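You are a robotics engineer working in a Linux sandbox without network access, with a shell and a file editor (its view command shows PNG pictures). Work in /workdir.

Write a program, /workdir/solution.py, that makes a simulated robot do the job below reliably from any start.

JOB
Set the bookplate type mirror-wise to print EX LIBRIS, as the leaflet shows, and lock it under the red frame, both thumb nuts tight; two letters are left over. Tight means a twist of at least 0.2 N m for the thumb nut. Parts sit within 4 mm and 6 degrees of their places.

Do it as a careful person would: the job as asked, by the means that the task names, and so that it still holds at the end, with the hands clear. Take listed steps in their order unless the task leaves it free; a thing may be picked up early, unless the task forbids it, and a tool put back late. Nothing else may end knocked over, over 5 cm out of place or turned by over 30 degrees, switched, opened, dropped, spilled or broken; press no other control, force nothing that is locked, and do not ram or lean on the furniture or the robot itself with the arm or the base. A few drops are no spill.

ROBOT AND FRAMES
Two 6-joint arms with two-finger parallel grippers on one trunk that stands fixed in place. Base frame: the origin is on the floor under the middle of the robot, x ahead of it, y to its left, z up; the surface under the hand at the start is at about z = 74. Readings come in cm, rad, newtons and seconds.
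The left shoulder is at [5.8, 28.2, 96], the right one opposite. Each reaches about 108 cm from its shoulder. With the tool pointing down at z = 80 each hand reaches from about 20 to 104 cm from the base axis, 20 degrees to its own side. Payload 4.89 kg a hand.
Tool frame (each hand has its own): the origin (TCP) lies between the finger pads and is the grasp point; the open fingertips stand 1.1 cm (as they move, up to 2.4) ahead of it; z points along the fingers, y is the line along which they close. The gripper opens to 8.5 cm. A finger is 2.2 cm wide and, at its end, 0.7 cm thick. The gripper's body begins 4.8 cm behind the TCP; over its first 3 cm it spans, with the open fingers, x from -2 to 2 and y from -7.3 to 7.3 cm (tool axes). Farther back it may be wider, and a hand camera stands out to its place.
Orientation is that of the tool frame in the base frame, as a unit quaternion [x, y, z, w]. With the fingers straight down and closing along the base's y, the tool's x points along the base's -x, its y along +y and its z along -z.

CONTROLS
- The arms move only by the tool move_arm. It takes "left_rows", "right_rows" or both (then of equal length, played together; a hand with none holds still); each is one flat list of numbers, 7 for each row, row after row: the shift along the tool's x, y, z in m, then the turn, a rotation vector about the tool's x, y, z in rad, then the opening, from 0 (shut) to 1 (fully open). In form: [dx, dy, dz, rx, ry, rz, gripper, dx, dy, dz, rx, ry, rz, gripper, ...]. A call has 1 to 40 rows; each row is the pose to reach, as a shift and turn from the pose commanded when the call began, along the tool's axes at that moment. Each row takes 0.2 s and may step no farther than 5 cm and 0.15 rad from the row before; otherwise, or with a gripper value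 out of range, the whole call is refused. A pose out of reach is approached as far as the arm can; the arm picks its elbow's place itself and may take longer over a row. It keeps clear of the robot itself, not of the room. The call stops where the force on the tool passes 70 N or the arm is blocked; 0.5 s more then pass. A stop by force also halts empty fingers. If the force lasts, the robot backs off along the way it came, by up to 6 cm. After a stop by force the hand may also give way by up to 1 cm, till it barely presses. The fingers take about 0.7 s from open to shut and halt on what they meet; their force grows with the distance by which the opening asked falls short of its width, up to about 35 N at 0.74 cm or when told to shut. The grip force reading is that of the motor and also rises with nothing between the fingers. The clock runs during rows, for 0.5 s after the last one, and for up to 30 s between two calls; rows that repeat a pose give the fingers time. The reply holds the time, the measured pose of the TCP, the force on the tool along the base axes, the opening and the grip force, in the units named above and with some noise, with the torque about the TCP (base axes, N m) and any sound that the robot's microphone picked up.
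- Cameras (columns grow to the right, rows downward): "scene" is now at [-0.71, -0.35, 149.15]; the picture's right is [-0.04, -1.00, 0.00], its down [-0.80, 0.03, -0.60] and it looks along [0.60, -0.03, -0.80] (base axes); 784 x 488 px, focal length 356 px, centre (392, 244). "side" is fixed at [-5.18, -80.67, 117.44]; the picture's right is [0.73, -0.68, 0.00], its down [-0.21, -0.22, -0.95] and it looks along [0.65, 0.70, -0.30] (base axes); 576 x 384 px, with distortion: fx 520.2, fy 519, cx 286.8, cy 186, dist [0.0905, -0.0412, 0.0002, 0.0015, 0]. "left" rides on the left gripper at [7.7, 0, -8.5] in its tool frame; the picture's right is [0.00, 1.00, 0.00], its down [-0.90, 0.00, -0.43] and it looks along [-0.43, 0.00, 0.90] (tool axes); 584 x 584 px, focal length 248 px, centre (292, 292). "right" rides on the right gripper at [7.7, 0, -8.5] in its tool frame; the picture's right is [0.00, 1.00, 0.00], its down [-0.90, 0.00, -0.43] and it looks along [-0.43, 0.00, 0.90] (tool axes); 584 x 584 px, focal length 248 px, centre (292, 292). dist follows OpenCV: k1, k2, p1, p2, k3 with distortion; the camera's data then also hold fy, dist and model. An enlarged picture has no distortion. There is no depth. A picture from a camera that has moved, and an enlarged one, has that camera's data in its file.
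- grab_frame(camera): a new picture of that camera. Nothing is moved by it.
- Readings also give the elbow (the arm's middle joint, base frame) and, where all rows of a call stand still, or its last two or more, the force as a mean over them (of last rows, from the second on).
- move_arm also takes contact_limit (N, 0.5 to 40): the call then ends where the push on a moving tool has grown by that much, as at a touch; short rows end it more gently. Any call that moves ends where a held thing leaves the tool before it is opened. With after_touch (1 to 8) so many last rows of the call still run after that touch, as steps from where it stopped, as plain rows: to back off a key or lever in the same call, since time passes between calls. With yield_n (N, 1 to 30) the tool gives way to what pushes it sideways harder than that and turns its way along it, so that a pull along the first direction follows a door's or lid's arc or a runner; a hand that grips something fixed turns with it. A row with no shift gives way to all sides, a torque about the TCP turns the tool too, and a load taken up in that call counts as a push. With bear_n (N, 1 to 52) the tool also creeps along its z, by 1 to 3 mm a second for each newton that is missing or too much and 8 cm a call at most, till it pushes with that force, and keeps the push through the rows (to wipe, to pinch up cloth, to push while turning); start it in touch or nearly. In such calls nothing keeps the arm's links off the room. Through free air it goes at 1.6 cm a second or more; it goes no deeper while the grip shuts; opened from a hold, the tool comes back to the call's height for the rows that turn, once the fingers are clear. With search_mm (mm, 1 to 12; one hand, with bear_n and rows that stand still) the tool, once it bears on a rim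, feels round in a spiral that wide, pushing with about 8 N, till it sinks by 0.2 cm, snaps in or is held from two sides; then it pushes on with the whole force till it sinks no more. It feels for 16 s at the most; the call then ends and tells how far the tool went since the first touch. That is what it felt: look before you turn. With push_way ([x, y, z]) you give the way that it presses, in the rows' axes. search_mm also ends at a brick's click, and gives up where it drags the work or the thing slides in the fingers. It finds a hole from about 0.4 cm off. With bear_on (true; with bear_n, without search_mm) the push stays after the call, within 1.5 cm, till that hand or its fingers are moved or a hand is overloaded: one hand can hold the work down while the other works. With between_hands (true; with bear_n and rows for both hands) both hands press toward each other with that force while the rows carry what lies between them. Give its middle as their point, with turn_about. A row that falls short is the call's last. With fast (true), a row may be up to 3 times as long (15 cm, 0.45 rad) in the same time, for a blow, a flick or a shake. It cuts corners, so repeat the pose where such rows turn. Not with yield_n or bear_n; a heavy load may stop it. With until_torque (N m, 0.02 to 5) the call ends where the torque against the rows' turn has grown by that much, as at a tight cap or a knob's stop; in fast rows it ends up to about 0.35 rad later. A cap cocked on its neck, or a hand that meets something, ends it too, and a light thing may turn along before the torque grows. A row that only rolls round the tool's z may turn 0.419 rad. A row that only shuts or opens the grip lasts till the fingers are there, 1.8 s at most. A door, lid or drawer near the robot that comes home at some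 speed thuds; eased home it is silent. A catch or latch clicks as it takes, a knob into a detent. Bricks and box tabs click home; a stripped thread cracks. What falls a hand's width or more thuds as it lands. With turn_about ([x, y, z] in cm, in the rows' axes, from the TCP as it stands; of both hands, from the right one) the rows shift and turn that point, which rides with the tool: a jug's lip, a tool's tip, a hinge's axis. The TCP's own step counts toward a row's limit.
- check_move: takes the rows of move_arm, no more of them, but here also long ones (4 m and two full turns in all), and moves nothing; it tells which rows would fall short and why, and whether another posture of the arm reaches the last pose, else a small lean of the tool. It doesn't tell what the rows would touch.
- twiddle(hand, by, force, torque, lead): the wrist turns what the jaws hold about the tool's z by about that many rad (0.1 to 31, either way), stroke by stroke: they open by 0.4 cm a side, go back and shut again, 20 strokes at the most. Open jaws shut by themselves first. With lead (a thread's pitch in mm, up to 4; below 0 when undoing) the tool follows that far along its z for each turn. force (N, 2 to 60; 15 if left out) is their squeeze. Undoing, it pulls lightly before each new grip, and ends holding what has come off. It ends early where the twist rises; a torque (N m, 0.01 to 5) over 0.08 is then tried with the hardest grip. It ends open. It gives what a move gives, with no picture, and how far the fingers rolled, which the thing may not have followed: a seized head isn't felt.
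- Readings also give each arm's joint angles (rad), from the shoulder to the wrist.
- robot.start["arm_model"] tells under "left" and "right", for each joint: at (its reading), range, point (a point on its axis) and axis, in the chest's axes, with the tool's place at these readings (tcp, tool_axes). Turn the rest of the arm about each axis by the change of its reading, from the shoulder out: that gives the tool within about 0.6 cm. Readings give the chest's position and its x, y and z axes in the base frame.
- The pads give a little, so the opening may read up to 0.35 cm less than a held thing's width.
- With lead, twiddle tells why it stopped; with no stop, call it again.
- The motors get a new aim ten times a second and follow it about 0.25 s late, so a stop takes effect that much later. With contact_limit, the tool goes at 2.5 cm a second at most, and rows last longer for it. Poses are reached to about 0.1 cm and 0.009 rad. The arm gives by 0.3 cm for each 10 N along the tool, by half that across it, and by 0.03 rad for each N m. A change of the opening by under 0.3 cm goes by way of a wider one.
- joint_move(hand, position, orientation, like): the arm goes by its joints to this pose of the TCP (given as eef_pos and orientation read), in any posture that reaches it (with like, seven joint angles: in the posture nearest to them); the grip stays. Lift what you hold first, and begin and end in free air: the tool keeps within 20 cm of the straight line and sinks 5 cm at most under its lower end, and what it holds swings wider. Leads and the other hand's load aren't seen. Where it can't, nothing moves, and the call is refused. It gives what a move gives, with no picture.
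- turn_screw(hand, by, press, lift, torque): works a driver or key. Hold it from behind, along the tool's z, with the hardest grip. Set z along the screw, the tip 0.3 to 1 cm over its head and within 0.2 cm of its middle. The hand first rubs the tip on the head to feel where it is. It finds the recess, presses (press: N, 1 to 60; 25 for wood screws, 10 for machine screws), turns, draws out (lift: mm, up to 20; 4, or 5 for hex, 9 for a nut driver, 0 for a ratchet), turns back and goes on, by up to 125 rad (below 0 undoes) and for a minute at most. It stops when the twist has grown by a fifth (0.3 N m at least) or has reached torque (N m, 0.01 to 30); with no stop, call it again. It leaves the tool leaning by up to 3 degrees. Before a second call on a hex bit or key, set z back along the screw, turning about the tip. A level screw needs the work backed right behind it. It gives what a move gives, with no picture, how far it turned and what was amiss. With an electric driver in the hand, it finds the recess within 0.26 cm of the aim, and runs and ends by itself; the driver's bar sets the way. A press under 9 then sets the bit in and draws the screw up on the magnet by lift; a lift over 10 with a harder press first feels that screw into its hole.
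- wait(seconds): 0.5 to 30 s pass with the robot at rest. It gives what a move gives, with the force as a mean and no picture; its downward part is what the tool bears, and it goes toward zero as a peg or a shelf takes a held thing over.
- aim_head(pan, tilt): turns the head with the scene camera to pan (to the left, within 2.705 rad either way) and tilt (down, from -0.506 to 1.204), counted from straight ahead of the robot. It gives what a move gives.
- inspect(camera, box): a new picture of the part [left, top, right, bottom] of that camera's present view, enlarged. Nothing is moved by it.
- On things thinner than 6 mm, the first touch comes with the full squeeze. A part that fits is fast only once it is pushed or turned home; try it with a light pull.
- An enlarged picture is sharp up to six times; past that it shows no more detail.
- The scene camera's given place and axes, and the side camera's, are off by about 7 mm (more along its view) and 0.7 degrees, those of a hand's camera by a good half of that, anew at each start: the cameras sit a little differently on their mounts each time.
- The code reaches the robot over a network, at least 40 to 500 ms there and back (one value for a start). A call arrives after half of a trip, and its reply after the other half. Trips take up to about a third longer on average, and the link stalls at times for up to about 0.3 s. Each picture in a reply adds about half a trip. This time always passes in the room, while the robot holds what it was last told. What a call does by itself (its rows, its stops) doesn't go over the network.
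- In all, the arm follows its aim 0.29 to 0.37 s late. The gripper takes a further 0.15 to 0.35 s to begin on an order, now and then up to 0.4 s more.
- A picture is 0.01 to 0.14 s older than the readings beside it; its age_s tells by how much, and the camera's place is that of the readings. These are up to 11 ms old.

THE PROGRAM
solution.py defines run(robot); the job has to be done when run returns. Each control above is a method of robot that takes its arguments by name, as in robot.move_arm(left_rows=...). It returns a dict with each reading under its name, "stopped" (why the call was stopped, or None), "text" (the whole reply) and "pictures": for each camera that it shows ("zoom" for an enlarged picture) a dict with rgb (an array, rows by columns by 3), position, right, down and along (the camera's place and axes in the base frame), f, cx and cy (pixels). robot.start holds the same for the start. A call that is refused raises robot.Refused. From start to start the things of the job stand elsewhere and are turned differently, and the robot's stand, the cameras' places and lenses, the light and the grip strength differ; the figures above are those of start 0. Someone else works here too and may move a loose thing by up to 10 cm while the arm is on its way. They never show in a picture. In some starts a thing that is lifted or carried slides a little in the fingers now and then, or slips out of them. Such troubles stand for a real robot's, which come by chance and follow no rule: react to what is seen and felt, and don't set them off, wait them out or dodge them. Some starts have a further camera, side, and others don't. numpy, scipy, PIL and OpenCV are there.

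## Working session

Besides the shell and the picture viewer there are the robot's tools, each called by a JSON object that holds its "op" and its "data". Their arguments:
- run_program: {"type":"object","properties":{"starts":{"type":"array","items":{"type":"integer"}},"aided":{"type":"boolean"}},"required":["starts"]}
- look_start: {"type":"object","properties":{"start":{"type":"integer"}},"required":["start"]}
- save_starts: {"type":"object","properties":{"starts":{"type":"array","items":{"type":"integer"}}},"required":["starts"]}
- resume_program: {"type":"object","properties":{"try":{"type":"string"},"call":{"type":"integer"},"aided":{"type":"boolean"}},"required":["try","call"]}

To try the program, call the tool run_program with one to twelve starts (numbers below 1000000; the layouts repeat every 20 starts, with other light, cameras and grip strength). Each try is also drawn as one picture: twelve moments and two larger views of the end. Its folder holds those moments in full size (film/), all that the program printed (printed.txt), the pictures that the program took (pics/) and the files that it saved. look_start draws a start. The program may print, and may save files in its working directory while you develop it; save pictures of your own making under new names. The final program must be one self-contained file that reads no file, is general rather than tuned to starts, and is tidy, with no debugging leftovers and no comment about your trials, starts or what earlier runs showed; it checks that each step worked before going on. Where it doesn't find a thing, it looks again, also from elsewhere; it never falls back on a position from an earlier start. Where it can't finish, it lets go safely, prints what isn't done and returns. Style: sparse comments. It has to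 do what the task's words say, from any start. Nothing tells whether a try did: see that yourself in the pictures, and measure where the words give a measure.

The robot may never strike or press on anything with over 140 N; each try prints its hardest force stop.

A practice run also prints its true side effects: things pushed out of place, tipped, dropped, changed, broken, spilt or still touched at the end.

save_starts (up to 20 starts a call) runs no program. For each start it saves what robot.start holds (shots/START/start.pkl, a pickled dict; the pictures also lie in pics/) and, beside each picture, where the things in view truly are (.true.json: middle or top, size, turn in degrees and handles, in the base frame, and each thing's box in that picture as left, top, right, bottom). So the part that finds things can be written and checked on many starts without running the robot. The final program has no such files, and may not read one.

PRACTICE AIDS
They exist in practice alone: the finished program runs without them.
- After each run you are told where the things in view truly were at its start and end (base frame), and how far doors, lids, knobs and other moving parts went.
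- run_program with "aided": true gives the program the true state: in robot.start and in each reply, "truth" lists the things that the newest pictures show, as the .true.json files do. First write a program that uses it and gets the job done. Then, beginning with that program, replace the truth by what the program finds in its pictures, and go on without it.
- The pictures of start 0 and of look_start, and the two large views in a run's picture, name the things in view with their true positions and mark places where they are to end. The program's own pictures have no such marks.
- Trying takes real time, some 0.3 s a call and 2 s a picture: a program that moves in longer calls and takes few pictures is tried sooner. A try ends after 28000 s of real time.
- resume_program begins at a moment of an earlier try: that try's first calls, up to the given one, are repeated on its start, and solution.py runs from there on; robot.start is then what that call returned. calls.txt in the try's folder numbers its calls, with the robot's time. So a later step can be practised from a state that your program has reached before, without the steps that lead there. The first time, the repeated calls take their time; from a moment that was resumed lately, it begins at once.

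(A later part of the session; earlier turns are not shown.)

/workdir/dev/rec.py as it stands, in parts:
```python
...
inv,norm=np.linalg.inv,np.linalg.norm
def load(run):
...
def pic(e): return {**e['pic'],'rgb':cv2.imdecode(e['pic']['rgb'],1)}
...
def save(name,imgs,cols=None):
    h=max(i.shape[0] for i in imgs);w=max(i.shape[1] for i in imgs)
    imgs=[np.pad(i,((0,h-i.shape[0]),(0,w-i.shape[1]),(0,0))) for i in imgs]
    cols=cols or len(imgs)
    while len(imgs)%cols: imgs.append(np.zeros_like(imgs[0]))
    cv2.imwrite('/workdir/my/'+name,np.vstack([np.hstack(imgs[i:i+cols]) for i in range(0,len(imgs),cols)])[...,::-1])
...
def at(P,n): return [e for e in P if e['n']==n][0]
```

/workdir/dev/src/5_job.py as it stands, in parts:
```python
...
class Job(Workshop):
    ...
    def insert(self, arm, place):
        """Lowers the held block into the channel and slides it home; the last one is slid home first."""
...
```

```bash
cd /workdir/runs; sed -n '/lay_frame/,$p' 010_start66/dev.txt | cut -c1-230 | head -30; echo; sed -n '/lay_frame/,$p' 010_start76/dev.txt | cut -c1-230 | head -30; for r in 010_start70 010_start71 010_start73; do echo == $r; grep -B7 -A6 TROUBLE $r/dev.txt | cut -c1-200; done
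```

```text
 623  > lay_frame #348
 637   exam1 #353 0.92 frame@[ 70.93 -41.15  76.78] tilt0 yaw-95.6 q0.92 | true lockin err[0.03 0.25 0.48] tilt0 yaw-96.0
 637   > pick #353 r frame@[ 70.93 -41.15  76.78] tilt0 yaw-95.6 q0.92  
 643    exam2 #357 0.95 frame@[ 70.88 -41.52  76.49] tilt1 yaw-95.7 q0.96 | true lockin err[-0.02 -0.12  0.19] tilt0 yaw-96.0
 649    feel6 short -0.17 [-0.1  -0.22 -0.17] F [0.1, -0.4, -0.1] 
 654    align [-0.02 -0.02  0.03] 0.45
 661   STOP move_arm stopped in row 18 (right hand): the held thing left the tool; the commanded pose is now the measured one
 661  TROUBLE a part slipped out of the fingers
 661   > survey #366
 666  found bed(59,-8,0|0.80) frame(55,-13,0|0.79) board(67,17,0|0.80) rest(68,-41,0|0.82) P(70,21,0|0.76) F(63,19,0|0.83) nut(53,-41,0|0.87) nut(57,-33,0|0.88) front 28.0 back 94.7
 666  > lay_frame #374
 678   exam1 #377 0.82 frame@[ 56.52 -14.18  74.35] tilt2 yaw-26.7 q0.82 | true lockin err[0.02 0.02 0.05] tilt0 yaw-27.0
 678   > pick #377 r frame@[ 56.52 -14.18  74.35] tilt2 yaw-26.7 q0.82  
 678  TROUBLE there is no way to grip a part
 678   > survey #377
 684  found bed(59,-8,0|0.80) frame(55,-13,0|0.79) board(67,17,0|0.80) rest(68,-41,0|0.82) P(70,21,0|0.76) F(63,19,0|0.83) nut(53,-41,0|0.87) nut(57,-33,0|0.88) front 28.0 back 94.7
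 684  > lay_frame #386
 697   exam1 #389 0.86 frame@[ 56.54 -14.19  74.36] tilt2 yaw-26.7 q0.86 | true lockin err[0.04 0.01 0.06] tilt0 yaw-27.0
 697   > pick #389 r frame@[ 56.54 -14.19  74.36] tilt2 yaw-26.7 q0.86  
 697  TROUBLE there is no way to grip a part
 697   > survey #389
 702  found bed(59,-8,0|0.80) frame(55,-13,0|0.79) board(67,17,0|0.80) rest(68,-41,0|0.82) P(70,21,0|0.76) F(63,19,0|0.83) nut(53,-41,0|0.87) nut(57,-33,0|0.88) front 28.0 back 94.7
 702  > lay_frame #397
 714   exam1 #400 0.83 frame@[ 56.5  -14.17  74.34] tilt2 yaw-26.7 q0.83 | true lockin err[0.   0.03 0.04] tilt0 yaw-27.0
 714   > pick #400 r frame@[ 56.5  -14.17  74.34] tilt2 yaw-26.7 q0.83  
 714  TROUBLE there is no way to grip a part
 714   > survey #400
 720  found bed(59,-8,0|0.80) frame(55,-13,0|0.79) board(67,17,0|0.80) rest(68,-41,0|0.82) P(70,21,0|0.76) F(63,19,0|0.83) nut(53,-41,0|0.87) nut(57,-33,0|0.88) front 28.0 back 94.7
 720  > lay_frame #408
 733   exam1 #411 0.87 frame@[ 56.57 -14.19  74.29] tilt5 yaw-26.7 q0.87 | true lockin err[ 0.07  0.01 -0.01] tilt0 yaw-27.0

 559  > lay_frame #297
 571   exam1 #301 0.95 frame@[ 71.22 -32.05  76.72] tilt1 yaw-87.7 q0.95 | true lockin err[-0.08  0.35  0.42] tilt0 yaw-88.0
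 571   > pick #301 r frame@[ 71.22 -32.05  76.72] tilt1 yaw-87.7 q0.95  
 577    exam2 #305 0.96 frame@[ 71.23 -32.44  76.42] tilt1 yaw-87.7 q0.96 | true lockin err[-0.07 -0.04  0.12] tilt0 yaw-88.0
 583    feel6 short -0.01 [ 0.06  0.   -0.01] F [-0.1, 0.7, -1.0] 
 588    align [-0.04  0.02 -0.01] 0.23
 595  TROUBLE the part in the fingers cannot be made out
 595  > put_aside #316 r
 595  TROUBLE there is no room to put a part down
 595  > put_aside #316 r
 595  TROUBLE there is no room to put a part down
 595  > put_aside #316 r
 595  TROUBLE there is no room to put a part down
 595  > put_aside #316 r
 595  TROUBLE there is no room to put a part down
 595  > put_aside #316 r
 595  TROUBLE there is no room to put a part down
 595  > put_aside #316 r
 595  TROUBLE there is no room to put a part down
 595  > put_aside #316 r
 595  TROUBLE there is no room to put a part down
 595  > put_aside #316 r
 595  TROUBLE there is no room to put a part down
 595  > put_aside #316 r
 595  TROUBLE there is no room to put a part down
 595  > put_aside #316 r
 595  TROUBLE there is no room to put a part down
 595  > put_aside #316 r
 595  TROUBLE there is no room to put a part down
 595  > put_aside #316 r
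== 010_start70
  90  > set_block #39
 129   exam1 #43 0.84 E@[42.21 -1.46 75.44] tilt0 yaw-58.1 q0.84 | true e bloc err[ 0.01 -0.06  0.04] tilt0 yaw-59.0
 129   > pick #43 l E@[42.21 -1.46 75.44] tilt0 yaw-58.1 q0.84  
 137    exam2 #47 0.83 E@[42.21 -1.46 75.42] tilt0 yaw-58.5 q0.83 | true e bloc err[ 0.01 -0.06  0.02] tilt0 yaw-59.0
 143    feel6 short -0.08 [ 0.07 -0.12 -0.07] F [-0.8, -0.6, -0.3] 
 147    align [-0.01 -0.02 -0.03] 0.19
 152   STOP move_arm stopped in row 12 (left hand): the held thing left the tool; the commanded pose is now the measured one
 152  TROUBLE a part slipped out of the fingers
 152   > survey #53
 160  found bed(61,-15,0|0.00) frame(65,-43,0|0.92) board(61,16,0|0.76) rest(63,-43,0|0.71) I(91,39,89|0.84) P(65,21,0|0.84) *(73,14,0|0.91) R(45,38,0|0.88) X(43,25,0|0.88) L(75,20,0|0.89) S(49,-20,0|
 160  > set_block #62
 182   exam1 #65 0.82 E@[46.05 -5.97 75.43] tilt0 yaw-72.0 q0.82 | true e bloc err[-0.05  0.03  0.03] tilt0 yaw-72.0
 182   > pick #65 l E@[46.05 -5.97 75.43] tilt0 yaw-72.0 q0.82  
 190    exam2 #69 0.82 E@[46.06 -5.98 75.4 ] tilt0 yaw-72.0 q0.89 | true e bloc err[-0.04  0.02  0.  ] tilt0 yaw-72.0
--
 336  > set_block #146
 346   exam1 #149 0.90 L@[75.5  20.27 75.44] tilt0 yaw75.0 q0.90 | true l bloc err[ 0.   -0.03  0.04] tilt0 yaw75.0
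 346   > pick #149 l L@[75.5  20.27 75.44] tilt0 yaw75.0 q0.90  
 353    exam2 #153 0.89 L@[75.49 20.26 75.47] tilt0 yaw74.9 q0.91 | true l bloc err[-0.01 -0.04  0.07] tilt0 yaw75.0
 358    feel6 short -0.02 [-0.11 -0.06 -0.02] F [1.0, 0.8, 0.3] 
 360    align [-0.01  0.04 -0.04] 0.08
 365   STOP move_arm stopped in row 12 (left hand): the held thing left the tool; the commanded pose is now the measured one
 365  TROUBLE a part slipped out of the fingers
 365   > survey #157
 371  found bed(61,-15,0|0.84) frame(65,-43,0|0.92) board(61,16,0|0.76) rest(63,-43,0|0.71) I(91,39,89|0.84) P(65,21,0|0.84) R(45,38,0|0.88) S(49,-20,0|0.80) F(58,19,0|0.83) I(82,27,0|0.88) B(42,17,0|
 371  > set_block #166
 387   exam1 #168 0.92 L@[74.64 17.81 75.44] tilt0 yaw63.0 q0.92 | true l bloc err[ 0.04 -0.09  0.04] tilt0 yaw63.0
 387   > pick #168 l L@[74.64 17.81 75.44] tilt0 yaw63.0 q0.92  
 394    exam2 #172 0.90 L@[74.64 17.8  75.48] tilt0 yaw62.8 q0.90 | true l bloc err[ 0.04 -0.1   0.08] tilt0 yaw63.0
 399    feel6 short -0.05 [-0.04 -0.01 -0.05] F [0.1, 1.2, 0.1] 
 405    align [ 0.02 -0.02  0.04] 0.27
 415  TROUBLE the part in the fingers cannot be made out
 415  > put_aside #181 l
 422   hold #184 [ 0.06 -0.   -0.76] [-0.01 -0.55  0.01] w 2.6 q0.90 | true l bloc err[ 0.01 -0.03  0.02] tilt1 yaw-45.0
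 424   feel4 short -0.10 [ 0.09 -0.17 -0.09] F [0.4, 0.1, 1.0] 
 427   feel3 short 0.14 [-0.04  0.    0.15] F [-0.5, 0.2, 1.1] stop
 430   > survey #188
 435  found bed(61,-15,0|0.84) frame(65,-43,0|0.92) board(61,16,0|0.76) rest(63,-43,0|0.71) I(91,39,89|0.84) P(65,21,0|0.84) R(45,38,0|0.88) S(49,-20,0|0.80) F(58,19,0|0.83) I(82,27,0|0.88) B(42,17,0|
--
 646   feel12 short 0.09 [ 0.04 -0.08  0.09] F [0.3, 0.3, 0.0] 
 650   feel5 short 0.21 [0.02 0.22 0.04] F [2.8, 2.5, 1.0] 
 654   check_bed #303 bed[-0.02  0.02  0.  ][ 0.   -0.    0.02]|0.85
 654   check_line #304 E+0.04-0.01+0|0.73 X+0.05-0.03+0|0.87 *+0.06-0.02-0|0.92 L+0.06+0.03+0|0.85 I+0.06+0.03+0|0.84 B+0.05+0.01+0|0.80 R+0.04-0.01-0|0.81
 654  > set_block #304
 662   exam1 #307 0.66 I@[91.51 39.46 75.28] tilt90 yaw89.4 q0.66 | true i bloc err[42.41 20.06 -0.12] tilt0 yaw54.0
 671   exam2 #309 0.59 I@[91.12 39.41 75.46] tilt90 yaw89.8 q0.91 | true i bloc err[42.02 20.01  0.06] tilt0 yaw54.0
 671  TROUBLE a part is not where it was
 671   > survey #309
 683  found bed(61,-15,0|0.85) frame(65,-43,0|0.92) board(61,16,0|0.76) rest(63,-43,0|0.71) P(65,21,0|0.84) S(49,-20,0|0.80) F(58,19,0|0.83) I(49,19,0|0.77) nut(51,-33,0|0.88) nut(43,-12,0|0.86) front
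 683  > set_block #318
 697   exam1 #320 0.89 I@[49.14 19.36 75.44] tilt0 yaw54.0 q0.89 | true i bloc err[ 0.04 -0.04  0.04] tilt0 yaw54.0
 697   > pick #320 l I@[49.14 19.36 75.44] tilt0 yaw54.0 q0.89  
 703    exam2 #323 0.89 I@[49.15 19.37 75.37] tilt0 yaw53.7 q0.90 | true i bloc err[ 0.05 -0.03 -0.03] tilt0 yaw54.0
== 010_start71
  85  > set_block #40
 120   exam1 #45 0.90 E@[52.72 60.22 75.44] tilt0 yaw116.6 q0.90 | true e bloc err[0.02 0.02 0.04] tilt0 yaw117.0
 120   > pick #45 l E@[52.72 60.22 75.44] tilt0 yaw116.6 q0.90  
 126    exam2 #49 0.89 E@[52.71 60.21 75.47] tilt0 yaw116.6 q0.91 | true e bloc err[0.01 0.01 0.07] tilt0 yaw117.0
 130    feel6 short 0.04 [ 0.03 -0.07  0.04] F [0.8, -0.1, -0.7] 
 134    align [0.02 0.02 0.02] 0.12
 140   STOP move_arm stopped in row 17 (left hand): the held thing left the tool; the commanded pose is now the measured one
 140  TROUBLE a part slipped out of the fingers
 140   > survey #55
 144  found bed(59,8,0|0.00) frame(62,-25,0|0.94) board(61,37,0|0.77) rest(59,-24,0|0.82) P(65,41,0|0.86) X(71,42,0|0.88) R(73,33,0|0.87) L(67,53,90|0.93) F(58,39,0|0.87) B(52,30,0|0.82) I(71,48,0|0.8
 144  > set_block #63
 159   exam1 #65 0.95 E@[39.05 42.37 74.82] tilt91 yaw76.9 q0.95 | true e bloc err[0.05 0.07 0.02] tilt90 yaw-103.0
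 159   > pick #65 l E@[39.05 42.37 74.82] tilt91 yaw76.9 q0.95  
 168    exam2 #69 0.91 X@[39.05 42.38 74.6 ] tilt91 yaw67.8 q0.91 | true e bloc err[ 0.05  0.08 -0.2 ] tilt90 yaw-103.0
--
 322   feel12 short 0.24 [-0.03  0.05  0.24] F [-1.2, 0.9, 5.3] 
 326   rock [58.58  5.89 78.76] [-0.5, 0.5, 4.5]
 329   feel5 short 0.47 [0.06 0.46 0.03] F [0.3, 0.6, 2.6] stop
 331   feel7 short 0.47 [0.06 0.46 0.03] F [0.8, 1.4, 4.3] stop
 333   feel9 short 0.45 [0.07 0.44 0.04] F [-0.1, 1.3, 1.9] stop
 336   hold #160 [-0.06  0.    0.06] [-0.05  0.09  0.06] w 2.58 q0.94 | true star b err[0.08 0.25 0.35] tilt1 yaw77.0
 336   check_bed #161 bed[-0.01 -0.01  0.  ][-0.  0. -0.]|0.84
 336  TROUBLE a part has slid too far in the fingers
 336  > put_aside #161 l
 342   hold #164 [ 0.22  0.02 -0.18] [-0.06 -0.64  0.04] w 2.58 q0.83 | true star b err[-0.03  0.13  0.14] tilt1 yaw135.0
 345   feel4 short 0.12 [0.13 0.08 0.12] F [-0.5, 0.2, -0.1] 
 347   feel3 short 0.34 [0.05 0.07 0.33] F [0.1, 0.0, 0.8] stop
 350   > survey #168
 355  found bed(59,8,0|0.84) frame(62,-25,0|0.94) board(61,37,0|0.77) rest(59,-24,0|0.82) P(64,41,0|0.86) R(73,33,0|0.87) L(67,53,90|0.93) F(58,39,0|0.87) B(52,30,0|0.82) I(71,48,0|0.82) S(41,25,0|0.8
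--
 370   exam1 #179 0.94 *@[38.08 12.51 75.44] tilt0 yaw135.2 q0.94 | true star b err[-0.02  0.01  0.04] tilt0 yaw135.0
 370   > pick #179 l *@[38.08 12.51 75.44] tilt0 yaw135.2 q0.94  
 375    exam2 #182 0.93 *@[38.07 12.49 75.41] tilt0 yaw135.4 q0.95 | true star b err[-0.03 -0.01  0.01] tilt0 yaw135.0
 379    feel6 short -0.01 [ 0.05 -0.1  -0.01] F [0.7, 0.3, 1.4] 
 384    align [ 0.04 -0.05 -0.01] 0.34
 391   hold #191 [-0.24  0.04  0.28] [-0.11 -1.84  0.03] w 2.58 q0.94 | true star b err[0.12 0.21 0.24] tilt0 yaw77.0
 391   check_bed #192 bed[-0.02 -0.    0.  ][-0.  0. -0.]|0.85
 391  TROUBLE a part has slid too far in the fingers
 391  > put_aside #192 l
 398   hold #195 [ 0.13  0.   -0.14] [ 0.   -0.01  0.01] w 2.58 q0.81 | true star b err[-0.1   0.1   0.07] tilt2 yaw135.0
 400   feel4 short 0.04 [0.03 0.05 0.04] F [0.4, -0.5, -1.1] 
 403   feel3 short 0.26 [-0.07  0.01  0.26] F [-0.1, -0.4, 0.5] stop
 406   > survey #199
 411  found bed(59,8,0|0.85) frame(62,-25,0|0.94) board(61,37,0|0.77) rest(59,-24,0|0.82) P(64,41,0|0.86) R(73,33,0|0.87) L(67,53,90|0.93) F(58,39,0|0.87) B(52,30,0|0.82) I(71,48,0|0.82) S(41,25,0|0.8
--
 435    feel6 short -0.05 [ 0.08 -0.21 -0.05] F [0.4, 0.5, 0.9] 
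 440    align [-0.06  0.06  0.02] 0.18
 446   hold #222 [-0.01  0.02  0.14] [-0.05 -1.98  0.03] w 2.58 q0.95 | true star b err[0.07 0.19 0.17] tilt0 yaw77.0
 446   check_bed #223 bed[-0.01 -0.02 -0.  ][-0.    0.   -0.02]|0.83
 450   feel6 short 1.96 [ 0.05 -0.22  1.95] F [-0.7, -0.1, 0.4] stop
 452   hold #227 [-0.2   0.03  0.18] [-0.08  0.84  0.03] w 2.58 q0.95 | true star b err[0.16 0.34 0.3 ] tilt2 yaw76.0
 452   check_bed #228 bed[-0.    0.03  0.  ][0.   0.   0.02]|0.83
 452  TROUBLE a part has slid too far in the fingers
 452  > put_aside #228 l
 459   hold #231 [ 0.26  0.01 -0.2 ] [-0.02 -1.02  0.01] w 2.58 q0.83 | true star b err[-0.03  0.11  0.17] tilt1 yaw135.0
 461   feel4 short -0.08 [-0.14 -0.02 -0.07] F [0.2, 0.1, 0.0] 
 463   feel3 short 0.31 [-0.02 -0.02  0.31] F [-1.2, -0.3, 0.9] stop
 466   > survey #235
 471  found bed(59,8,0|0.83) frame(62,-25,0|0.94) board(61,37,0|0.77) rest(59,-24,0|0.82) P(64,41,0|0.86) R(73,33,0|0.87) L(67,53,90|0.93) F(58,39,0|0.87) B(52,30,0|0.82) I(71,48,0|0.82) S(41,25,0|0.8
== 010_start73
 256   check_bed #121 bed[-0.   -0.01 -0.  ][ 0.   -0.   -0.01]|0.73
 261   feel6 short 0.08 [0.02 0.07 0.08] F [0.4, 0.5, -0.7] 
 262   align [-0.03 -0.   -0.1 ] 0.19
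 265   feel12 short 0.00 [ 0.01 -0.11  0.  ] F [-0.9, 0.9, 0.7] 
 268   feel5 short 0.42 [0.02 0.42 0.01] F [-0.6, 1.7, -0.7] stop
 270   feel7 short 0.42 [0.06 0.41 0.02] F [-0.1, 2.6, -0.2] stop
 273   feel9 short 0.39 [0.06 0.38 0.01] F [0.3, 10.9, 2.3] 
 273  TROUBLE the block X does not go into the channel
 273  > put_aside #128 l
 278   hold #131 [ 0.05 -0.   -0.04] [-0.   -0.15  0.01] w 2.58 q0.84 | true x bloc err[-0.07  0.07  0.04] tilt0 yaw-45.0
 281   feel4 short -0.14 [ 0.01 -0.09 -0.15] F [-0.2, 0.1, -0.4] 
 284   feel3 short 0.13 [0.03 0.08 0.14] F [-0.3, 0.0, 2.4] 
 286   > survey #135
 293  found bed(60,0,0|0.73) frame(66,-29,0|0.93) board(68,28,0|0.68) rest(63,-30,0|0.79) R(79,29,0|0.88) P(71,32,0|0.69) *(48,43,0|0.91) L(62,47,0|0.89) S(68,4,0|0.80) X(45,2,0|0.84) I(80,38,0|0.86) 
```

View /workdir/runs/010_start76/film.png

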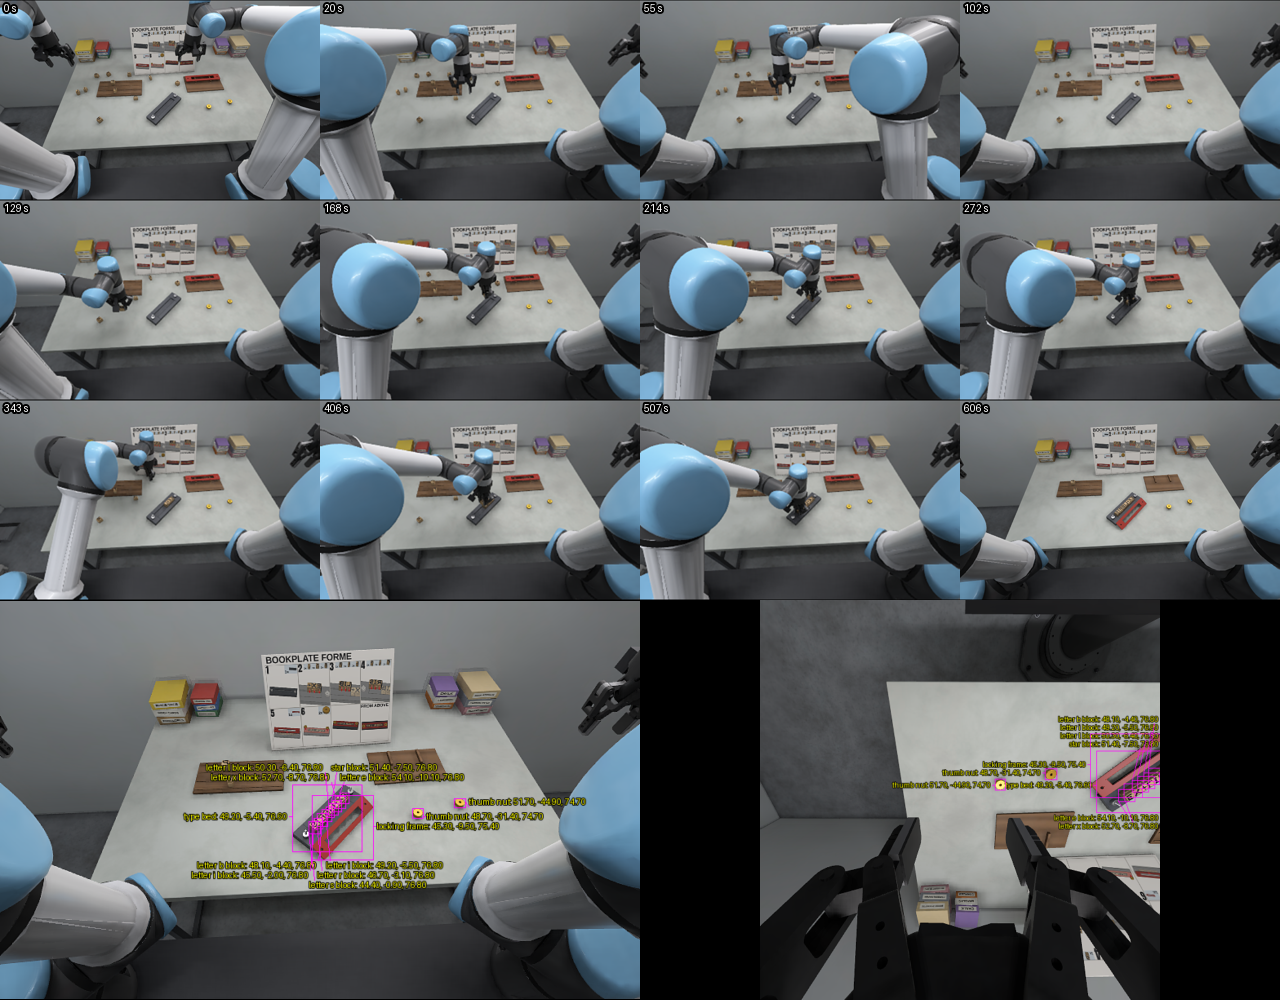

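```bash
cd /workdir; export OMP_NUM_THREADS=1 OPENBLAS_NUM_THREADS=1; sed -n '/ 1[5-9][0-9]  > set_block/,/293  found/p' runs/010_start73/dev.txt | cut -c1-170 | head -70; cat > /tmp/t4.py <<'E'
import sys; sys.path.insert(0,'/workdir/dev')
from rec import *
I=[]
for run,ns in [('010_start76',[316]),('010_start71',[160,191,222]),('010_start70',[181,307])]:
    start,R,P=load(run)
    for n in ns:
        e=at(P,n); I.append(cv2.resize(pic(e)['rgb'],(520,520))); print(run,n,e['T'][:3,3],e['w'],[(x['name'],x['centre'],x['yaw'],x['tilt']) for x in e['truth'] if norm(np.array(x['centre'])-e['T'][:3,3])<3])
save('a.png',I,3)
E
python /tmp/t4.py
```

```text
 164  > set_block #69
 168   exam1 #71 0.85 X@[57.61 15.91 75.43] tilt0 yaw96.8 q0.85 | true x bloc err[0.01 0.11 0.03] tilt0 yaw-83.0
 168   > pick #71 l X@[57.61 15.91 75.43] tilt0 yaw96.8 q0.85  
 175    exam2 #75 0.84 X@[57.6  15.9  75.39] tilt0 yaw96.9 q0.88 | true x bloc err[-0.    0.1  -0.01] tilt0 yaw-83.0
 181    feel6 short -0.09 [-0.07 -0.12 -0.09] F [-0.1, -0.7, 0.2] 
 183    align [ 0.01 -0.01  0.  ] 0.17
 188   hold #81 [-0.07 -0.03  0.04] [ 0.07 -0.   -0.  ] w 2.58 q0.95 | true x bloc err[0.04 0.11 0.  ] tilt0 yaw-96.0
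 188   check_bed #82 bed[-0.    0.03 -0.  ][-0.   -0.    0.02]|0.82
 193   feel6 short 0.02 [-0.01 -0.07  0.02] F [0.2, -0.9, 0.1] 
 198   align [-0.02  0.05 -0.  ] 0.35
 201   feel12 short -0.03 [ 0.03 -0.09 -0.03] F [-1.7, 0.7, 1.7] 
 204   feel5 short 0.41 [0.05 0.41 0.03] F [-1.0, 0.4, -0.3] stop
 206   feel7 short 0.43 [0.05 0.43 0.01] F [0.4, 2.6, -1.5] stop
 209   feel9 short 0.40 [0.05 0.4  0.03] F [0.1, 1.8, 0.0] stop
 211   hold #94 [-0.05 -0.02  0.09] [ 0.06 -0.2  -0.  ] w 2.58 q0.95 | true x bloc err[-0.01  0.16  0.11] tilt0 yaw-96.0
 211   check_bed #95 bed[-0.   -0.01 -0.  ][ 0.   -0.   -0.03]|0.75
 216   feel6 short 0.08 [-0.01  0.06  0.08] F [-0.2, 0.0, -0.4] 
 221   align [-0.03  0.06 -0.05] 0.21
 224   feel12 short 0.09 [ 0.02 -0.02  0.09] F [0.2, 0.0, 0.1] 
 226   feel5 short 0.46 [0.03 0.46 0.04] F [1.4, 1.1, 0.4] stop
 229   feel7 short 0.41 [0.06 0.41 0.04] F [1.4, 1.8, 0.6] stop
 231   feel9 short 0.42 [ 0.07  0.42 -0.02] F [0.1, 1.8, 1.0] stop
 234   hold #107 [-0.01  0.01  0.02] [-0.02  0.2  -0.02] w 2.58 q0.95 | true x bloc err[-0.01  0.18  0.12] tilt0 yaw-96.0
 234   check_bed #108 bed[-0.  0.  0.][ 0.   -0.    0.04]|0.71
 238   feel6 short -0.09 [-0.17 -0.06 -0.08] F [-0.4, 0.2, -0.6] 
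 244   align [-0.04  0.06 -0.03] 0.39
 246   feel12 short 0.08 [0.06 0.02 0.08] F [0.1, 0.4, 1.6] 
 249   feel5 short 0.49 [-0.    0.49 -0.01] F [-0.3, 1.6, -0.9] stop
 252   feel7 short 0.50 [ 0.05  0.5  -0.02] F [0.5, 2.1, -0.2] stop
 254   feel9 short 0.48 [ 0.05  0.48 -0.02] F [0.5, 2.0, 0.2] stop
 256   hold #120 [ 0.07 -0.01 -0.09] [ 0.03 -0.47 -0.01] w 2.58 q0.95 | true x bloc err[-0.02  0.18 -0.  ] tilt0 yaw-96.0
 256   check_bed #121 bed[-0.   -0.01 -0.  ][ 0.   -0.   -0.01]|0.73
 261   feel6 short 0.08 [0.02 0.07 0.08] F [0.4, 0.5, -0.7] 
 262   align [-0.03 -0.   -0.1 ] 0.19
 265   feel12 short 0.00 [ 0.01 -0.11  0.  ] F [-0.9, 0.9, 0.7] 
 268   feel5 short 0.42 [0.02 0.42 0.01] F [-0.6, 1.7, -0.7] stop
 270   feel7 short 0.42 [0.06 0.41 0.02] F [-0.1, 2.6, -0.2] stop
 273   feel9 short 0.39 [0.06 0.38 0.01] F [0.3, 10.9, 2.3] 
 273  TROUBLE the block X does not go into the channel
 273  > put_aside #128 l
 278   hold #131 [ 0.05 -0.   -0.04] [-0.   -0.15  0.01] w 2.58 q0.84 | true x bloc err[-0.07  0.07  0.04] tilt0 yaw-45.0
 281   feel4 short -0.14 [ 0.01 -0.09 -0.15] F [-0.2, 0.1, -0.4] 
 284   feel3 short 0.13 [0.03 0.08 0.14] F [-0.3, 0.0, 2.4] 
 286   > survey #135
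 293  found bed(60,0,0|0.73) frame(66,-29,0|0.93) board(68,28,0|0.68) rest(63,-30,0|0.79) R(79,29,0|0.88) P(71,32,0|0.69) *(48,43,0|0.91) L(62,47,0|0.89) S(68,4,0|0.80) X
010_start76 316 [45.74 -9.08 82.27] 5.02 [('locking frame', [45.7, -9.1, 80.7], -44.0, 1)]
010_start71 160 [58.52  5.35 83.85] 2.58 [('star block', [58.4, 4.8, 81.9], 77.0, 1)]
010_start71 191 [58.55  5.79 83.92] 2.58 [('star block', [58.4, 5.3, 82.1], 77.0, 0)]
010_start71 222 [58.47  5.79 83.9 ] 2.58 [('star block', [58.3, 5.1, 82.0], 77.0, 0)]
010_start70 181 [ 61.58 -16.58  83.96] 2.6 [('letter l block', [61.5, -17.1, 81.3], -102.0, 2)]
010_start70 307 [79.11 37.96 85.04] 3.79 []
```

View /workdir/my/a.png

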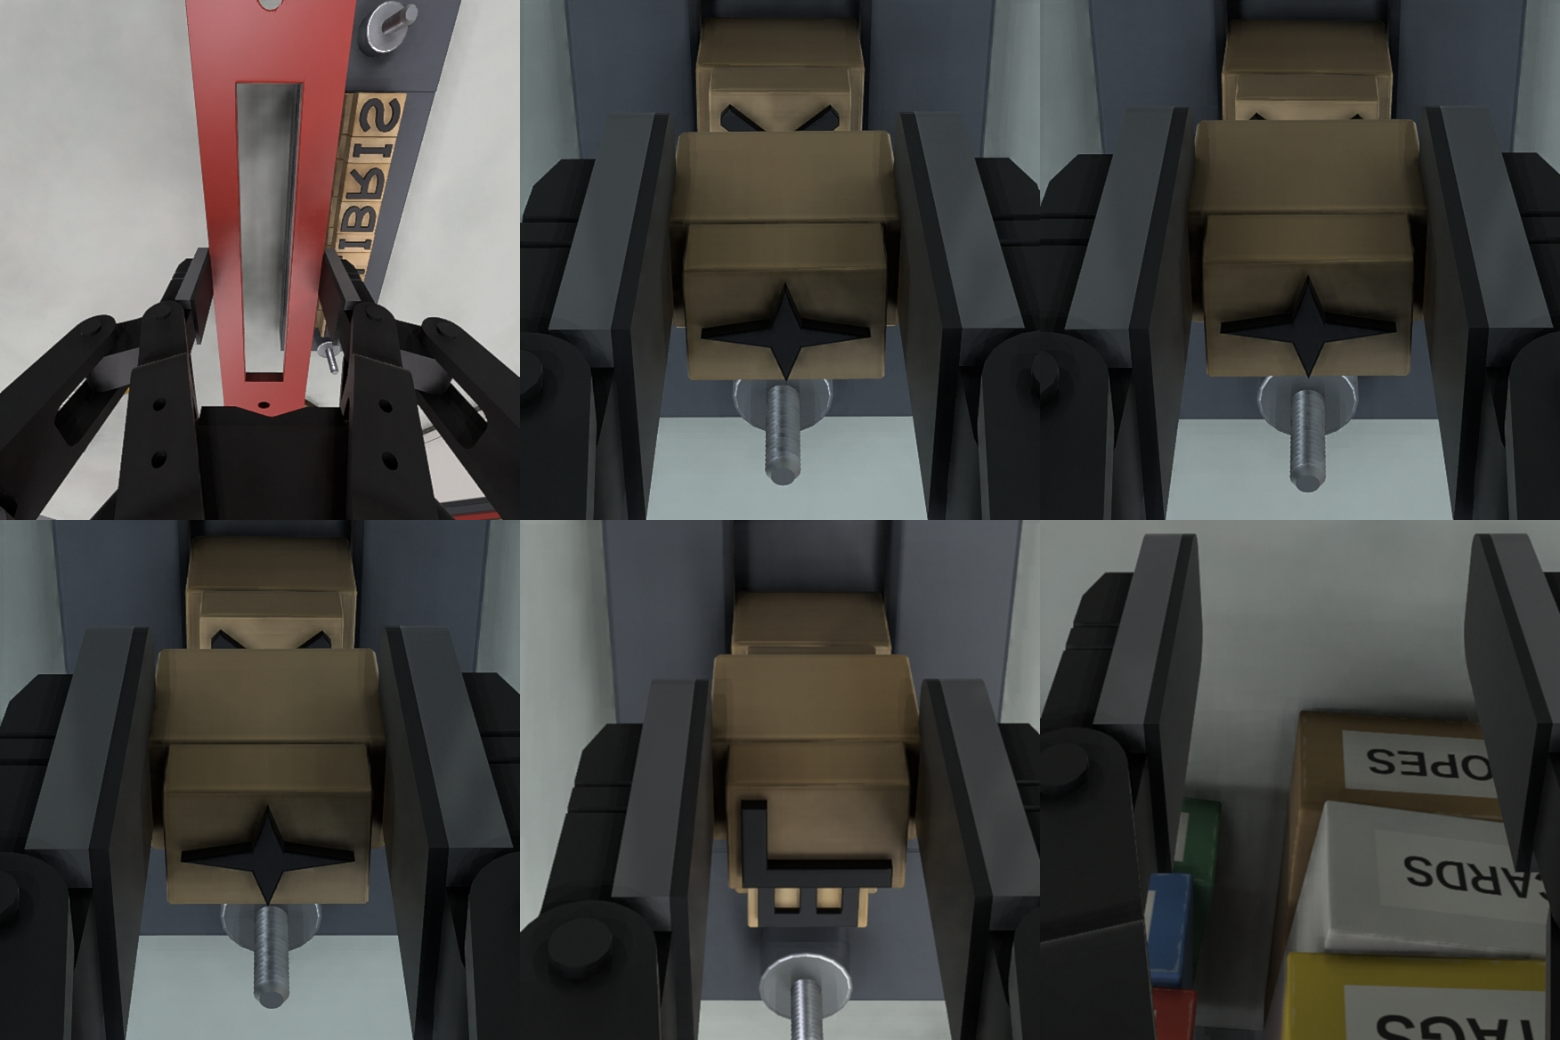

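```bash
cd /workdir; export OMP_NUM_THREADS=1 OPENBLAS_NUM_THREADS=1; for r in runs/010*; do echo -n "$r "; grep -m1 found $r/dev.txt | sed 's/.*front/front/'; done; echo; grep -h " hold " runs/010*/dev.txt runs/009*/dev.txt | python -c "
import sys,re,numpy as np
for l in sys.stdin:
    v=[np.array(x.split(),float) for x in re.findall(r'\[([^\]]*)\]',l)]
    if np.abs(v[0]).max()>.28 or np.abs(v[1]).max()>2.5 or len(v)>2 and np.abs(v[2]).max()>.2: print(l.strip()[:150])
"; echo; sed -n '/ 159   exam1/,+22p' runs/010_start71/dev.txt | cut -c1-170; grep -h -B1 -A1 " rock " runs/010*/dev.txt | cut -c1-120
```

```text
runs/010_start41 front 32.5 back 99.5
runs/010_start44 front 25.0 back 88.7
runs/010_start52 front 33.0 back 99.5
runs/010_start63 front 25.5 back 89.9
runs/010_start66 front 28.0 back 94.7
runs/010_start69 front 32.5 back 99.5
runs/010_start70 front 25.0 back 91.1
runs/010_start71 front 25.0 back 89.9
runs/010_start73 front 28.0 back 93.5
runs/010_start74 front 25.0 back 89.9
runs/010_start75 front 25.0 back 88.7
runs/010_start76 front 28.0 back 94.7

456     hold #239 [-0.09 -0.03  0.06] [ 0.    3.36 -0.03] w 2.6 q0.89 | true r bloc err[ 0.15 -0.01  0.01] tilt1 yaw0.0
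360     hold #164 [-0.02  0.25  0.04] [ 4.08 -0.    0.03] w 1.52 q0.71 | true star b err[-0.05  0.05  0.  ] tilt1 yaw67.0
625   hold #296 [-0.06 -0.   -0.53] [0.02 0.99 0.01] w 2.6 q0.93 | true r bloc err[-0.05 -0.03  0.01] tilt2 yaw-102.0
791   hold #379 [ 0.1   0.08 -0.48] [ 0.04 -1.    0.05] w 5.01 q0.96 | true lockin err[ 0.07 -0.02  0.07] tilt1 yaw78.0
839   hold #406 [ 0.19 -0.05 -0.15] [ 0.06 -1.93 -0.01] w 2.6 q0.94 | true thumb  err[ 0.21  0.03 -0.17] tilt1 yaw-4.0
1076     hold #447 [ 0.13  0.06 -0.13] [-0.07 -7.07  0.04] w 2.61 q0.84 | true thumb  err[-0.11 -0.08 -0.15] tilt1 yaw-89.0
1120   hold #469 [-0.14  0.03 -0.21] [-0.01  1.88  0.  ] w 2.74 q0.91 | true thumb  err[ 0.21  0.03 -0.23] tilt1 yaw-84.0
517     hold #263 [ 0.    0.22 -0.03] [ 4.71  0.02 -0.03] w 1.98 q0.79 | true r bloc err[-0.17 -0.03 -0.02] tilt1 yaw90.0
564     hold #286 [-0.02  0.24  0.02] [ 4.3   0.08 -0.  ] w 2.01 q0.82 | true r bloc err[-0.04  0.01  0.  ] tilt2 yaw89.0
608     hold #307 [-0.01  0.27 -0.04] [ 5.16 -0.02 -0.03] w 1.98 q0.85 | true r bloc err[-0.16 -0.03 -0.01] tilt1 yaw90.0
655     hold #330 [-0.02  0.13 -0.03] [ 5.09 -0.01 -0.  ] w 1.99 q0.73 | true r bloc err[-0.16 -0.03  0.02] tilt2 yaw90.0
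760   hold #382 [-0.04 -0.   -0.43] [-0.02  2.34  0.04] w 2.59 q0.90 | true r bloc err[0.01 0.14 0.17] tilt3 yaw-87.0
881     hold #442 [-0.01  0.24 -0.05] [ 6.02 -0.01  0.01] w 1.8 q0.79 | true s bloc err[-0.05  0.03  0.06] tilt4 yaw90.0
209   hold #82 [-0.04 -0.01 -0.41] [ 0.07 -0.21 -0.02] w 2.62 q0.92 | true x bloc err[0.02 0.04 0.03] tilt0 yaw-89.0
842   hold #377 [ 0.03  0.   -0.41] [-0.01  0.51 -0.  ] w 2.62 q0.90 | true thumb  err[ 0.19 -0.01 -0.14] tilt1 yaw-22.0
218     hold #105 [-0.18  0.    0.06] [-0.07  6.01  0.04] w 2.59 q0.97 | true x bloc err[ 0.09  0.03 -0.03] tilt91 yaw133.0
479     hold #251 [-0.22 -0.01 -0.11] [ 0.01  4.18 -0.01] w 2.62 q0.96 | true i bloc err[-0.04 -0.07  0.2 ] tilt91 yaw-128.0
517     hold #273 [-0.62  0.    0.57] [ 0.06 29.01  0.03] w 2.58 q0.92 | true i bloc err[ 0.39 -0.14 -0.47] tilt90 yaw94.0
555     hold #294 [-0.48  0.05  0.66] [ 0.17 28.83 -0.11] w 2.62 q0.90 | true i bloc err[ 0.54 -0.17 -0.66] tilt90 yaw65.0
592     hold #315 [ 0.02  0.01 -0.16] [-0.27 -7.85 -0.01] w 2.64 q0.65 | true i bloc err[-0.09  0.07 -0.22] tilt90 yaw-68.0
422   hold #184 [ 0.06 -0.   -0.76] [-0.01 -0.55  0.01] w 2.6 q0.90 | true l bloc err[ 0.01 -0.03  0.02] tilt1 yaw-45.0
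1122   hold #458 [-0.12  0.01 -0.08] [-0.02  1.77 -0.  ] w 2.62 q0.91 | true thumb  err[ 0.13  0.05 -0.23] tilt0 yaw-6.0
310   hold #146 [-0.14  0.03  0.21] [-0.08 -1.35  0.05] w 2.58 q0.95 | true star b err[0.07 0.19 0.25] tilt0 yaw77.0
336   hold #160 [-0.06  0.    0.06] [-0.05  0.09  0.06] w 2.58 q0.94 | true star b err[0.08 0.25 0.35] tilt1 yaw77.0
391   hold #191 [-0.24  0.04  0.28] [-0.11 -1.84  0.03] w 2.58 q0.94 | true star b err[0.12 0.21 0.24] tilt0 yaw77.0
452   hold #227 [-0.2   0.03  0.18] [-0.08  0.84  0.03] w 2.58 q0.95 | true star b err[0.16 0.34 0.3 ] tilt2 yaw76.0
501   hold #253 [-0.15  0.02 -0.09] [-0.07 -0.77  0.04] w 2.61 q0.95 | true star b err[0.05 0.22 0.18] tilt0 yaw76.0
603   hold #307 [-0.1   0.01  0.13] [-0.02 -2.1  -0.01] w 2.59 q0.94 | true i bloc err[0.08 0.22 0.21] tilt0 yaw-103.0
381   hold #188 [-0.02 -0.04  0.11] [ 0.1  -2.41  0.01] w 2.63 q0.97 | true star b err[-0.02  0.22  0.12] tilt0 yaw84.0
540     hold #271 [-0.06  0.02  0.17] [ 2.03 -0.12 -0.02] w 1.93 q0.85 | true b bloc err[-0.06 -0.02  0.27] tilt3 yaw89.0
764   hold #390 [-0.04 -0.04  0.03] [ 0.06 -3.2   0.04] w 2.61 q0.90 | true s bloc err[-0.06  0.13  0.05] tilt0 yaw84.0
1093   hold #484 [-0.14  0.07 -0.19] [-0.06  1.63  0.03] w 2.81 q0.91 | true thumb  err[ 0.15  0.04 -0.22] tilt1 yaw67.0
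178   hold #72 [-0.06  0.02 -0.41] [-0.02  1.64 -0.02] w 2.61 q0.95 | true x bloc err[0.   0.05 0.1 ] tilt2 yaw90.0
197   hold #83 [-0.05 -0.02 -0.52] [0.04 0.57 0.  ] w 2.07 q0.95 | true x bloc err[-0.02  0.07  0.12] tilt1 yaw90.0
247     hold #111 [0.25 0.01 0.12] [ -0.05 -10.93   0.03] w 2.6 q0.94 | true star b err[ 0.12 -0.1  -0.13] tilt91 yaw113.0
475   hold #222 [-0.1   0.   -0.35] [-0.01  0.67  0.01] w 2.61 q0.93 | true b bloc err[-0.03 -0.01  0.08] tilt1 yaw-90.0
573   hold #274 [-0.04  0.03 -0.35] [-0.06  0.39 -0.  ] w 2.59 q0.94 | true i bloc err[-0.01  0.01  0.09] tilt1 yaw-90.0
351   hold #181 [ 0.04 -0.   -0.44] [ 0.01  0.03 -0.01] w 2.59 q0.85 | true i bloc err[-0.   -0.05 -0.  ] tilt1 yaw-44.0
152   hold #54 [-0.   -0.05 -0.38] [0.11 1.8  0.03] w 2.62 q0.95 | true e bloc err[-0.04 -0.08  0.03] tilt2 yaw2.0
514     hold #232 [-0.06  0.05  0.07] [-0.02 -0.88 -0.07] w 2.6 q0.67 | true i bloc err[-0.09  0.08 -0.33] tilt87 yaw108.0
544     hold #248 [-0.24  0.02 -0.1 ] [ 0.06 -4.03  0.08] w 2.62 q0.89 | true i bloc err[ 0.22 -0.22 -0.81] tilt90 yaw157.0
573     hold #263 [-0.32  0.05 -0.34] [ 0.04 -7.56 -0.05] w 2.6 q0.91 | true i bloc err[ 0.45 -0.38 -1.02] tilt90 yaw149.0
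603     hold #278 [ 0.04 -0.06  0.23] [ 0.18  1.32 -0.15] w 2.6 q0.78 | true i bloc err[-0.03 -0.04 -0.43] tilt90 yaw-24.0
631     hold #293 [-0.43  0.03 -0.05] [0.15 1.85 0.03] w 2.62 q0.90 | true i bloc err[ 0.28 -0.18 -0.83] tilt90 yaw-132.0
660     hold #308 [-0.36 -0.   -0.22] [-0.2  -4.44  0.17] w 2.61 q0.91 | true i bloc err[ 0.27 -0.22 -0.91] tilt90 yaw-141.0
688     hold #323 [-0.2  -0.01 -0.13] [-0.11 -3.53 -0.18] w 2.61 q0.88 | true i bloc err[ 0.16 -0.23 -0.82] tilt90 yaw174.0
718     hold #338 [-0.28  0.01 -0.27] [ 0.13 -4.05  0.04] w 2.6 q0.88 | true i bloc err[ 0.27 -0.33 -0.87] tilt90 yaw-17.0
746     hold #353 [-0.27 -0.02 -0.12] [-0.06 -2.32 -0.26] w 2.6 q0.87 | true i bloc err[ 0.17 -0.28 -0.79] tilt90 yaw-66.0
774     hold #368 [-0.2  -0.07  0.13] [0.13 5.29 0.24] w 2.58 q0.77 | true i bloc err[ 0.09 -0.19 -0.73] tilt90 yaw-110.0
1003   hold #475 [-0.06  0.05 -0.18] [-0.05  0.73 -0.01] w 2.77 q0.83 | true thumb  err[ 0.05 -0.01 -0.23] tilt1 yaw85.0
808     hold #418 [ 0.17 -0.02 -0.14] [ 0.06  0.86 -0.03] w 2.62 q0.86 | true e bloc err[ 0.15 -0.1  -0.22] tilt0 yaw-45.0
972     hold #512 [ 0.18 -0.03 -0.33] [ 0.15  0.77 -0.11] w 2.61 q0.86 | true e bloc err[ 0.14 -0.13 -0.17] tilt1 yaw-46.0
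339   hold #146 [ 0.01  0.   -0.22] [-0.03 -2.53  0.03] w 2.6 q0.70 | true l bloc err[0.03 0.04 0.14] tilt1 yaw-45.0
978     hold #384 [-0.06  0.02 -0.09] [-0.03 -7.96  0.03] w 2.58 q0.84 | true thumb  err[-0.01 -0.12 -0.21] tilt3 yaw-90.0
620     hold #255 [-0.41  0.    0.27] [-0.05 14.72 -0.05] w 2.59 q0.88 | true i bloc err[ 0.21 -0.09 -0.09] tilt90 yaw-90.0
719     hold #302 [ 0.    0.02 -0.04] [-0.01  6.86  0.  ] w 2.61 q0.94 | true i bloc err[ 0.15 -0.08  0.04] tilt1 yaw-22.0
370     hold #155 [-0.18  0.01 -0.01] [-0.03  4.3   0.01] w 2.59 q0.96 | true x bloc err[-0.07  0.08  0.05] tilt1 yaw134.0
412     hold #174 [-0.25 -0.01 -0.07] [ 0.01  3.71 -0.  ] w 2.58 q0.96 | true x bloc err[-0.02 -0.04  0.04] tilt1 yaw135.0
454     hold #192 [-0.22 -0.   -0.06] [-0.01  4.57 -0.  ] w 2.62 q0.96 | true x bloc err[-0.07 -0.01  0.06] tilt0 yaw135.0
499     hold #213 [-0.13  0.   -0.1 ] [ 0.02  4.29 -0.  ] w 2.62 q0.95 | true x bloc err[-0.11  0.02 -0.  ] tilt2 yaw135.0
647   hold #292 [ 0.07  0.02 -0.58] [-0.01 -0.3  -0.03] w 2.6 q0.83 | true l bloc err[ 0.03 -0.04  0.01] tilt1 yaw-45.0
466     hold #230 [ 0.05  0.01 -0.01] [ 0.06 -2.99 -0.09] w 2.63 q0.94 | true i bloc err[-0.05 -0.02  0.01] tilt88 yaw141.0
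490     hold #245 [0.01 0.01 0.04] [ 0.46 -0.89 -0.34] w 2.59 q0.87 | true i bloc err[ 0.09  0.05 -0.5 ] tilt90 yaw-120.0
515     hold #261 [-0.17  0.01 -0.  ] [ 0.27 -0.01 -0.16] w 2.61 q0.86 | true i bloc err[ 0.15 -0.   -0.59] tilt90 yaw-91.0
544     hold #278 [-0.2  -0.   -0.27] [ 0.21 -0.53  0.04] w 2.59 q0.83 | true i bloc err[ 0.34  0.02 -0.89] tilt90 yaw-120.0
571     hold #294 [-0.2   0.04 -0.2 ] [ 0.33  0.14 -0.32] w 2.65 q0.83 | true i bloc err[ 0.27  0.12 -0.86] tilt90 yaw-145.0
684     hold #355 [-0.02 -0.03  0.1 ] [ 3.21 -0.   -0.01] w 1.79 q0.99 | true s bloc err[ 0.09  0.01 -0.07] tilt90 yaw90.0
317   hold #149 [-0.01  0.01 -0.38] [-0.02  0.88 -0.02] w 2.6 q0.96 | true l bloc err[-0.02  0.01 -0.02] tilt1 yaw-147.0

 159   exam1 #65 0.95 E@[39.05 42.37 74.82] tilt91 yaw76.9 q0.95 | true e bloc err[0.05 0.07 0.02] tilt90 yaw-103.0
 159   > pick #65 l E@[39.05 42.37 74.82] tilt91 yaw76.9 q0.95  
 168    exam2 #69 0.91 X@[39.05 42.38 74.6 ] tilt91 yaw67.8 q0.91 | true e bloc err[ 0.05  0.08 -0.2 ] tilt90 yaw-103.0
 173    feel6 short -0.05 [ 0.08 -0.07 -0.18] F [-0.6, 0.2, -0.3] 
 176    align [ 0.01 -0.03  0.01] 0.20
 177    > put_aside #73 l
 186     hold #77 [-0.11 -0.01  0.03] [-0.1   0.09  0.01] w 2.6 q0.93 | true e bloc err[ 0.1  -0.01  0.05] tilt2 yaw-23.0
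 189     feel4 short 0.08 [-0.1   0.02  0.08] F [0.0, -0.3, -0.3] 
 192     feel3 short 0.28 [0.01 0.04 0.29] F [0.2, 0.0, -0.3] 
 195  > set_block #81
 199   exam1 #83 0.89 E@[37.94 10.11 75.44] tilt0 yaw-22.3 q0.89 | true e bloc err[0.04 0.01 0.04] tilt0 yaw-23.0
 199   > pick #83 l E@[37.94 10.11 75.44] tilt0 yaw-22.3 q0.89  
 204    exam2 #86 0.88 E@[37.94 10.11 75.48] tilt0 yaw-22.2 q0.90 | true e bloc err[0.04 0.01 0.08] tilt0 yaw-23.0
 208    feel6 short -0.01 [-0.06 -0.06 -0.01] F [-0.7, 0.0, 0.2] 
 214    align [-0.06  0.01  0.04] 0.37
 220   hold #94 [ 0.03  0.01 -0.1 ] [-0.04 -1.01  0.03] w 2.61 q0.93 | true e bloc err[ 0.05 -0.01 -0.03] tilt0 yaw-103.0
 220   check_bed #95 bed[-0.    0.01 -0.  ][ 0.   -0.   -0.11]|0.83
 225   feel6 short -0.07 [-0.05  0.   -0.07] F [0.7, -0.1, -0.9] 
 230   align [0.04 0.02 0.02] 0.26
 232   feel12 short -0.00 [-0.02 -0.08 -0.  ] F [0.3, 0.4, 1.1] 
 236   feel5 short 0.24 [0.03 0.24 0.  ] F [-0.6, 0.9, -0.5] stop
 240   check_bed #106 bed[-0.01  0.    0.  ][-0. -0.  0.]|0.82
 240   check_line #107 E-0.01+0.02+0|0.88
 410   feel12 short 0.59 [0.06 0.01 0.59] F [-0.7, -0.1, 1.4] stop
 414   rock [ 61.98 -10.86  78.68] [-1.3, 0.5, 4.4]
 417   feel5 short 0.76 [ 0.15  0.74 -0.  ] F [-1.1, 0.6, 2.4] stop
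--
 753   feel12 short 0.52 [-0.01  0.12  0.52] F [-3.3, -1.5, 11.7] 
 757   rock [58.06  2.96 79.1 ] [-1.3, 0.1, 4.6]
 760   hold #382 [-0.04 -0.   -0.43] [-0.02  2.34  0.04] w 2.59 q0.90 | true r bloc err[0.01 0.14 0.17] tilt3 yaw-87.0
--
 322   feel12 short 0.24 [-0.03  0.05  0.24] F [-1.2, 0.9, 5.3] 
 326   rock [58.58  5.89 78.76] [-0.5, 0.5, 4.5]
 329   feel5 short 0.47 [0.06 0.46 0.03] F [0.3, 0.6, 2.6] stop
--
 709   feel12 short 0.46 [0.07 0.01 0.46] F [-0.6, 0.4, 1.4] stop
 713   rock [60.15 12.18 78.71] [-1.6, 0.5, 5.3]
 717   feel5 short 0.21 [0.02 0.21 0.02] F [0.0, 0.6, -0.4] stop
--
 190   feel12 short 0.61 [ 0.03 -0.02  0.61] F [-0.6, 0.3, 1.9] stop
 194   rock [57.53 -7.08 79.73] [-0.8, 1.0, 2.5]
 197   hold #83 [-0.05 -0.02 -0.52] [0.04 0.57 0.  ] w 2.07 q0.95 | true x bloc err[-0.02  0.07  0.12] tilt1 yaw90.0
--
 636   feel12 short 0.50 [-0.06 -0.03  0.5 ] F [0.4, 2.3, -0.7] stop
 640   rock [57.53  3.8  78.69] [-0.5, 3.2, 4.1]
 647   check_bed #312 bed[-0.01 -0.    0.  ][ 0.   -0.    0.02]|0.81
--
 250   feel12 short 0.44 [ 0.06 -0.04  0.44] F [-2.3, 4.6, 8.2] 
 254   rock [ 56.04 -11.64  78.76] [2.0, 4.7, 2.2]
 258   feel5 short 0.25 [-0.25  0.01 -0.01] F [-1.3, 3.2, 2.0] stop
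```

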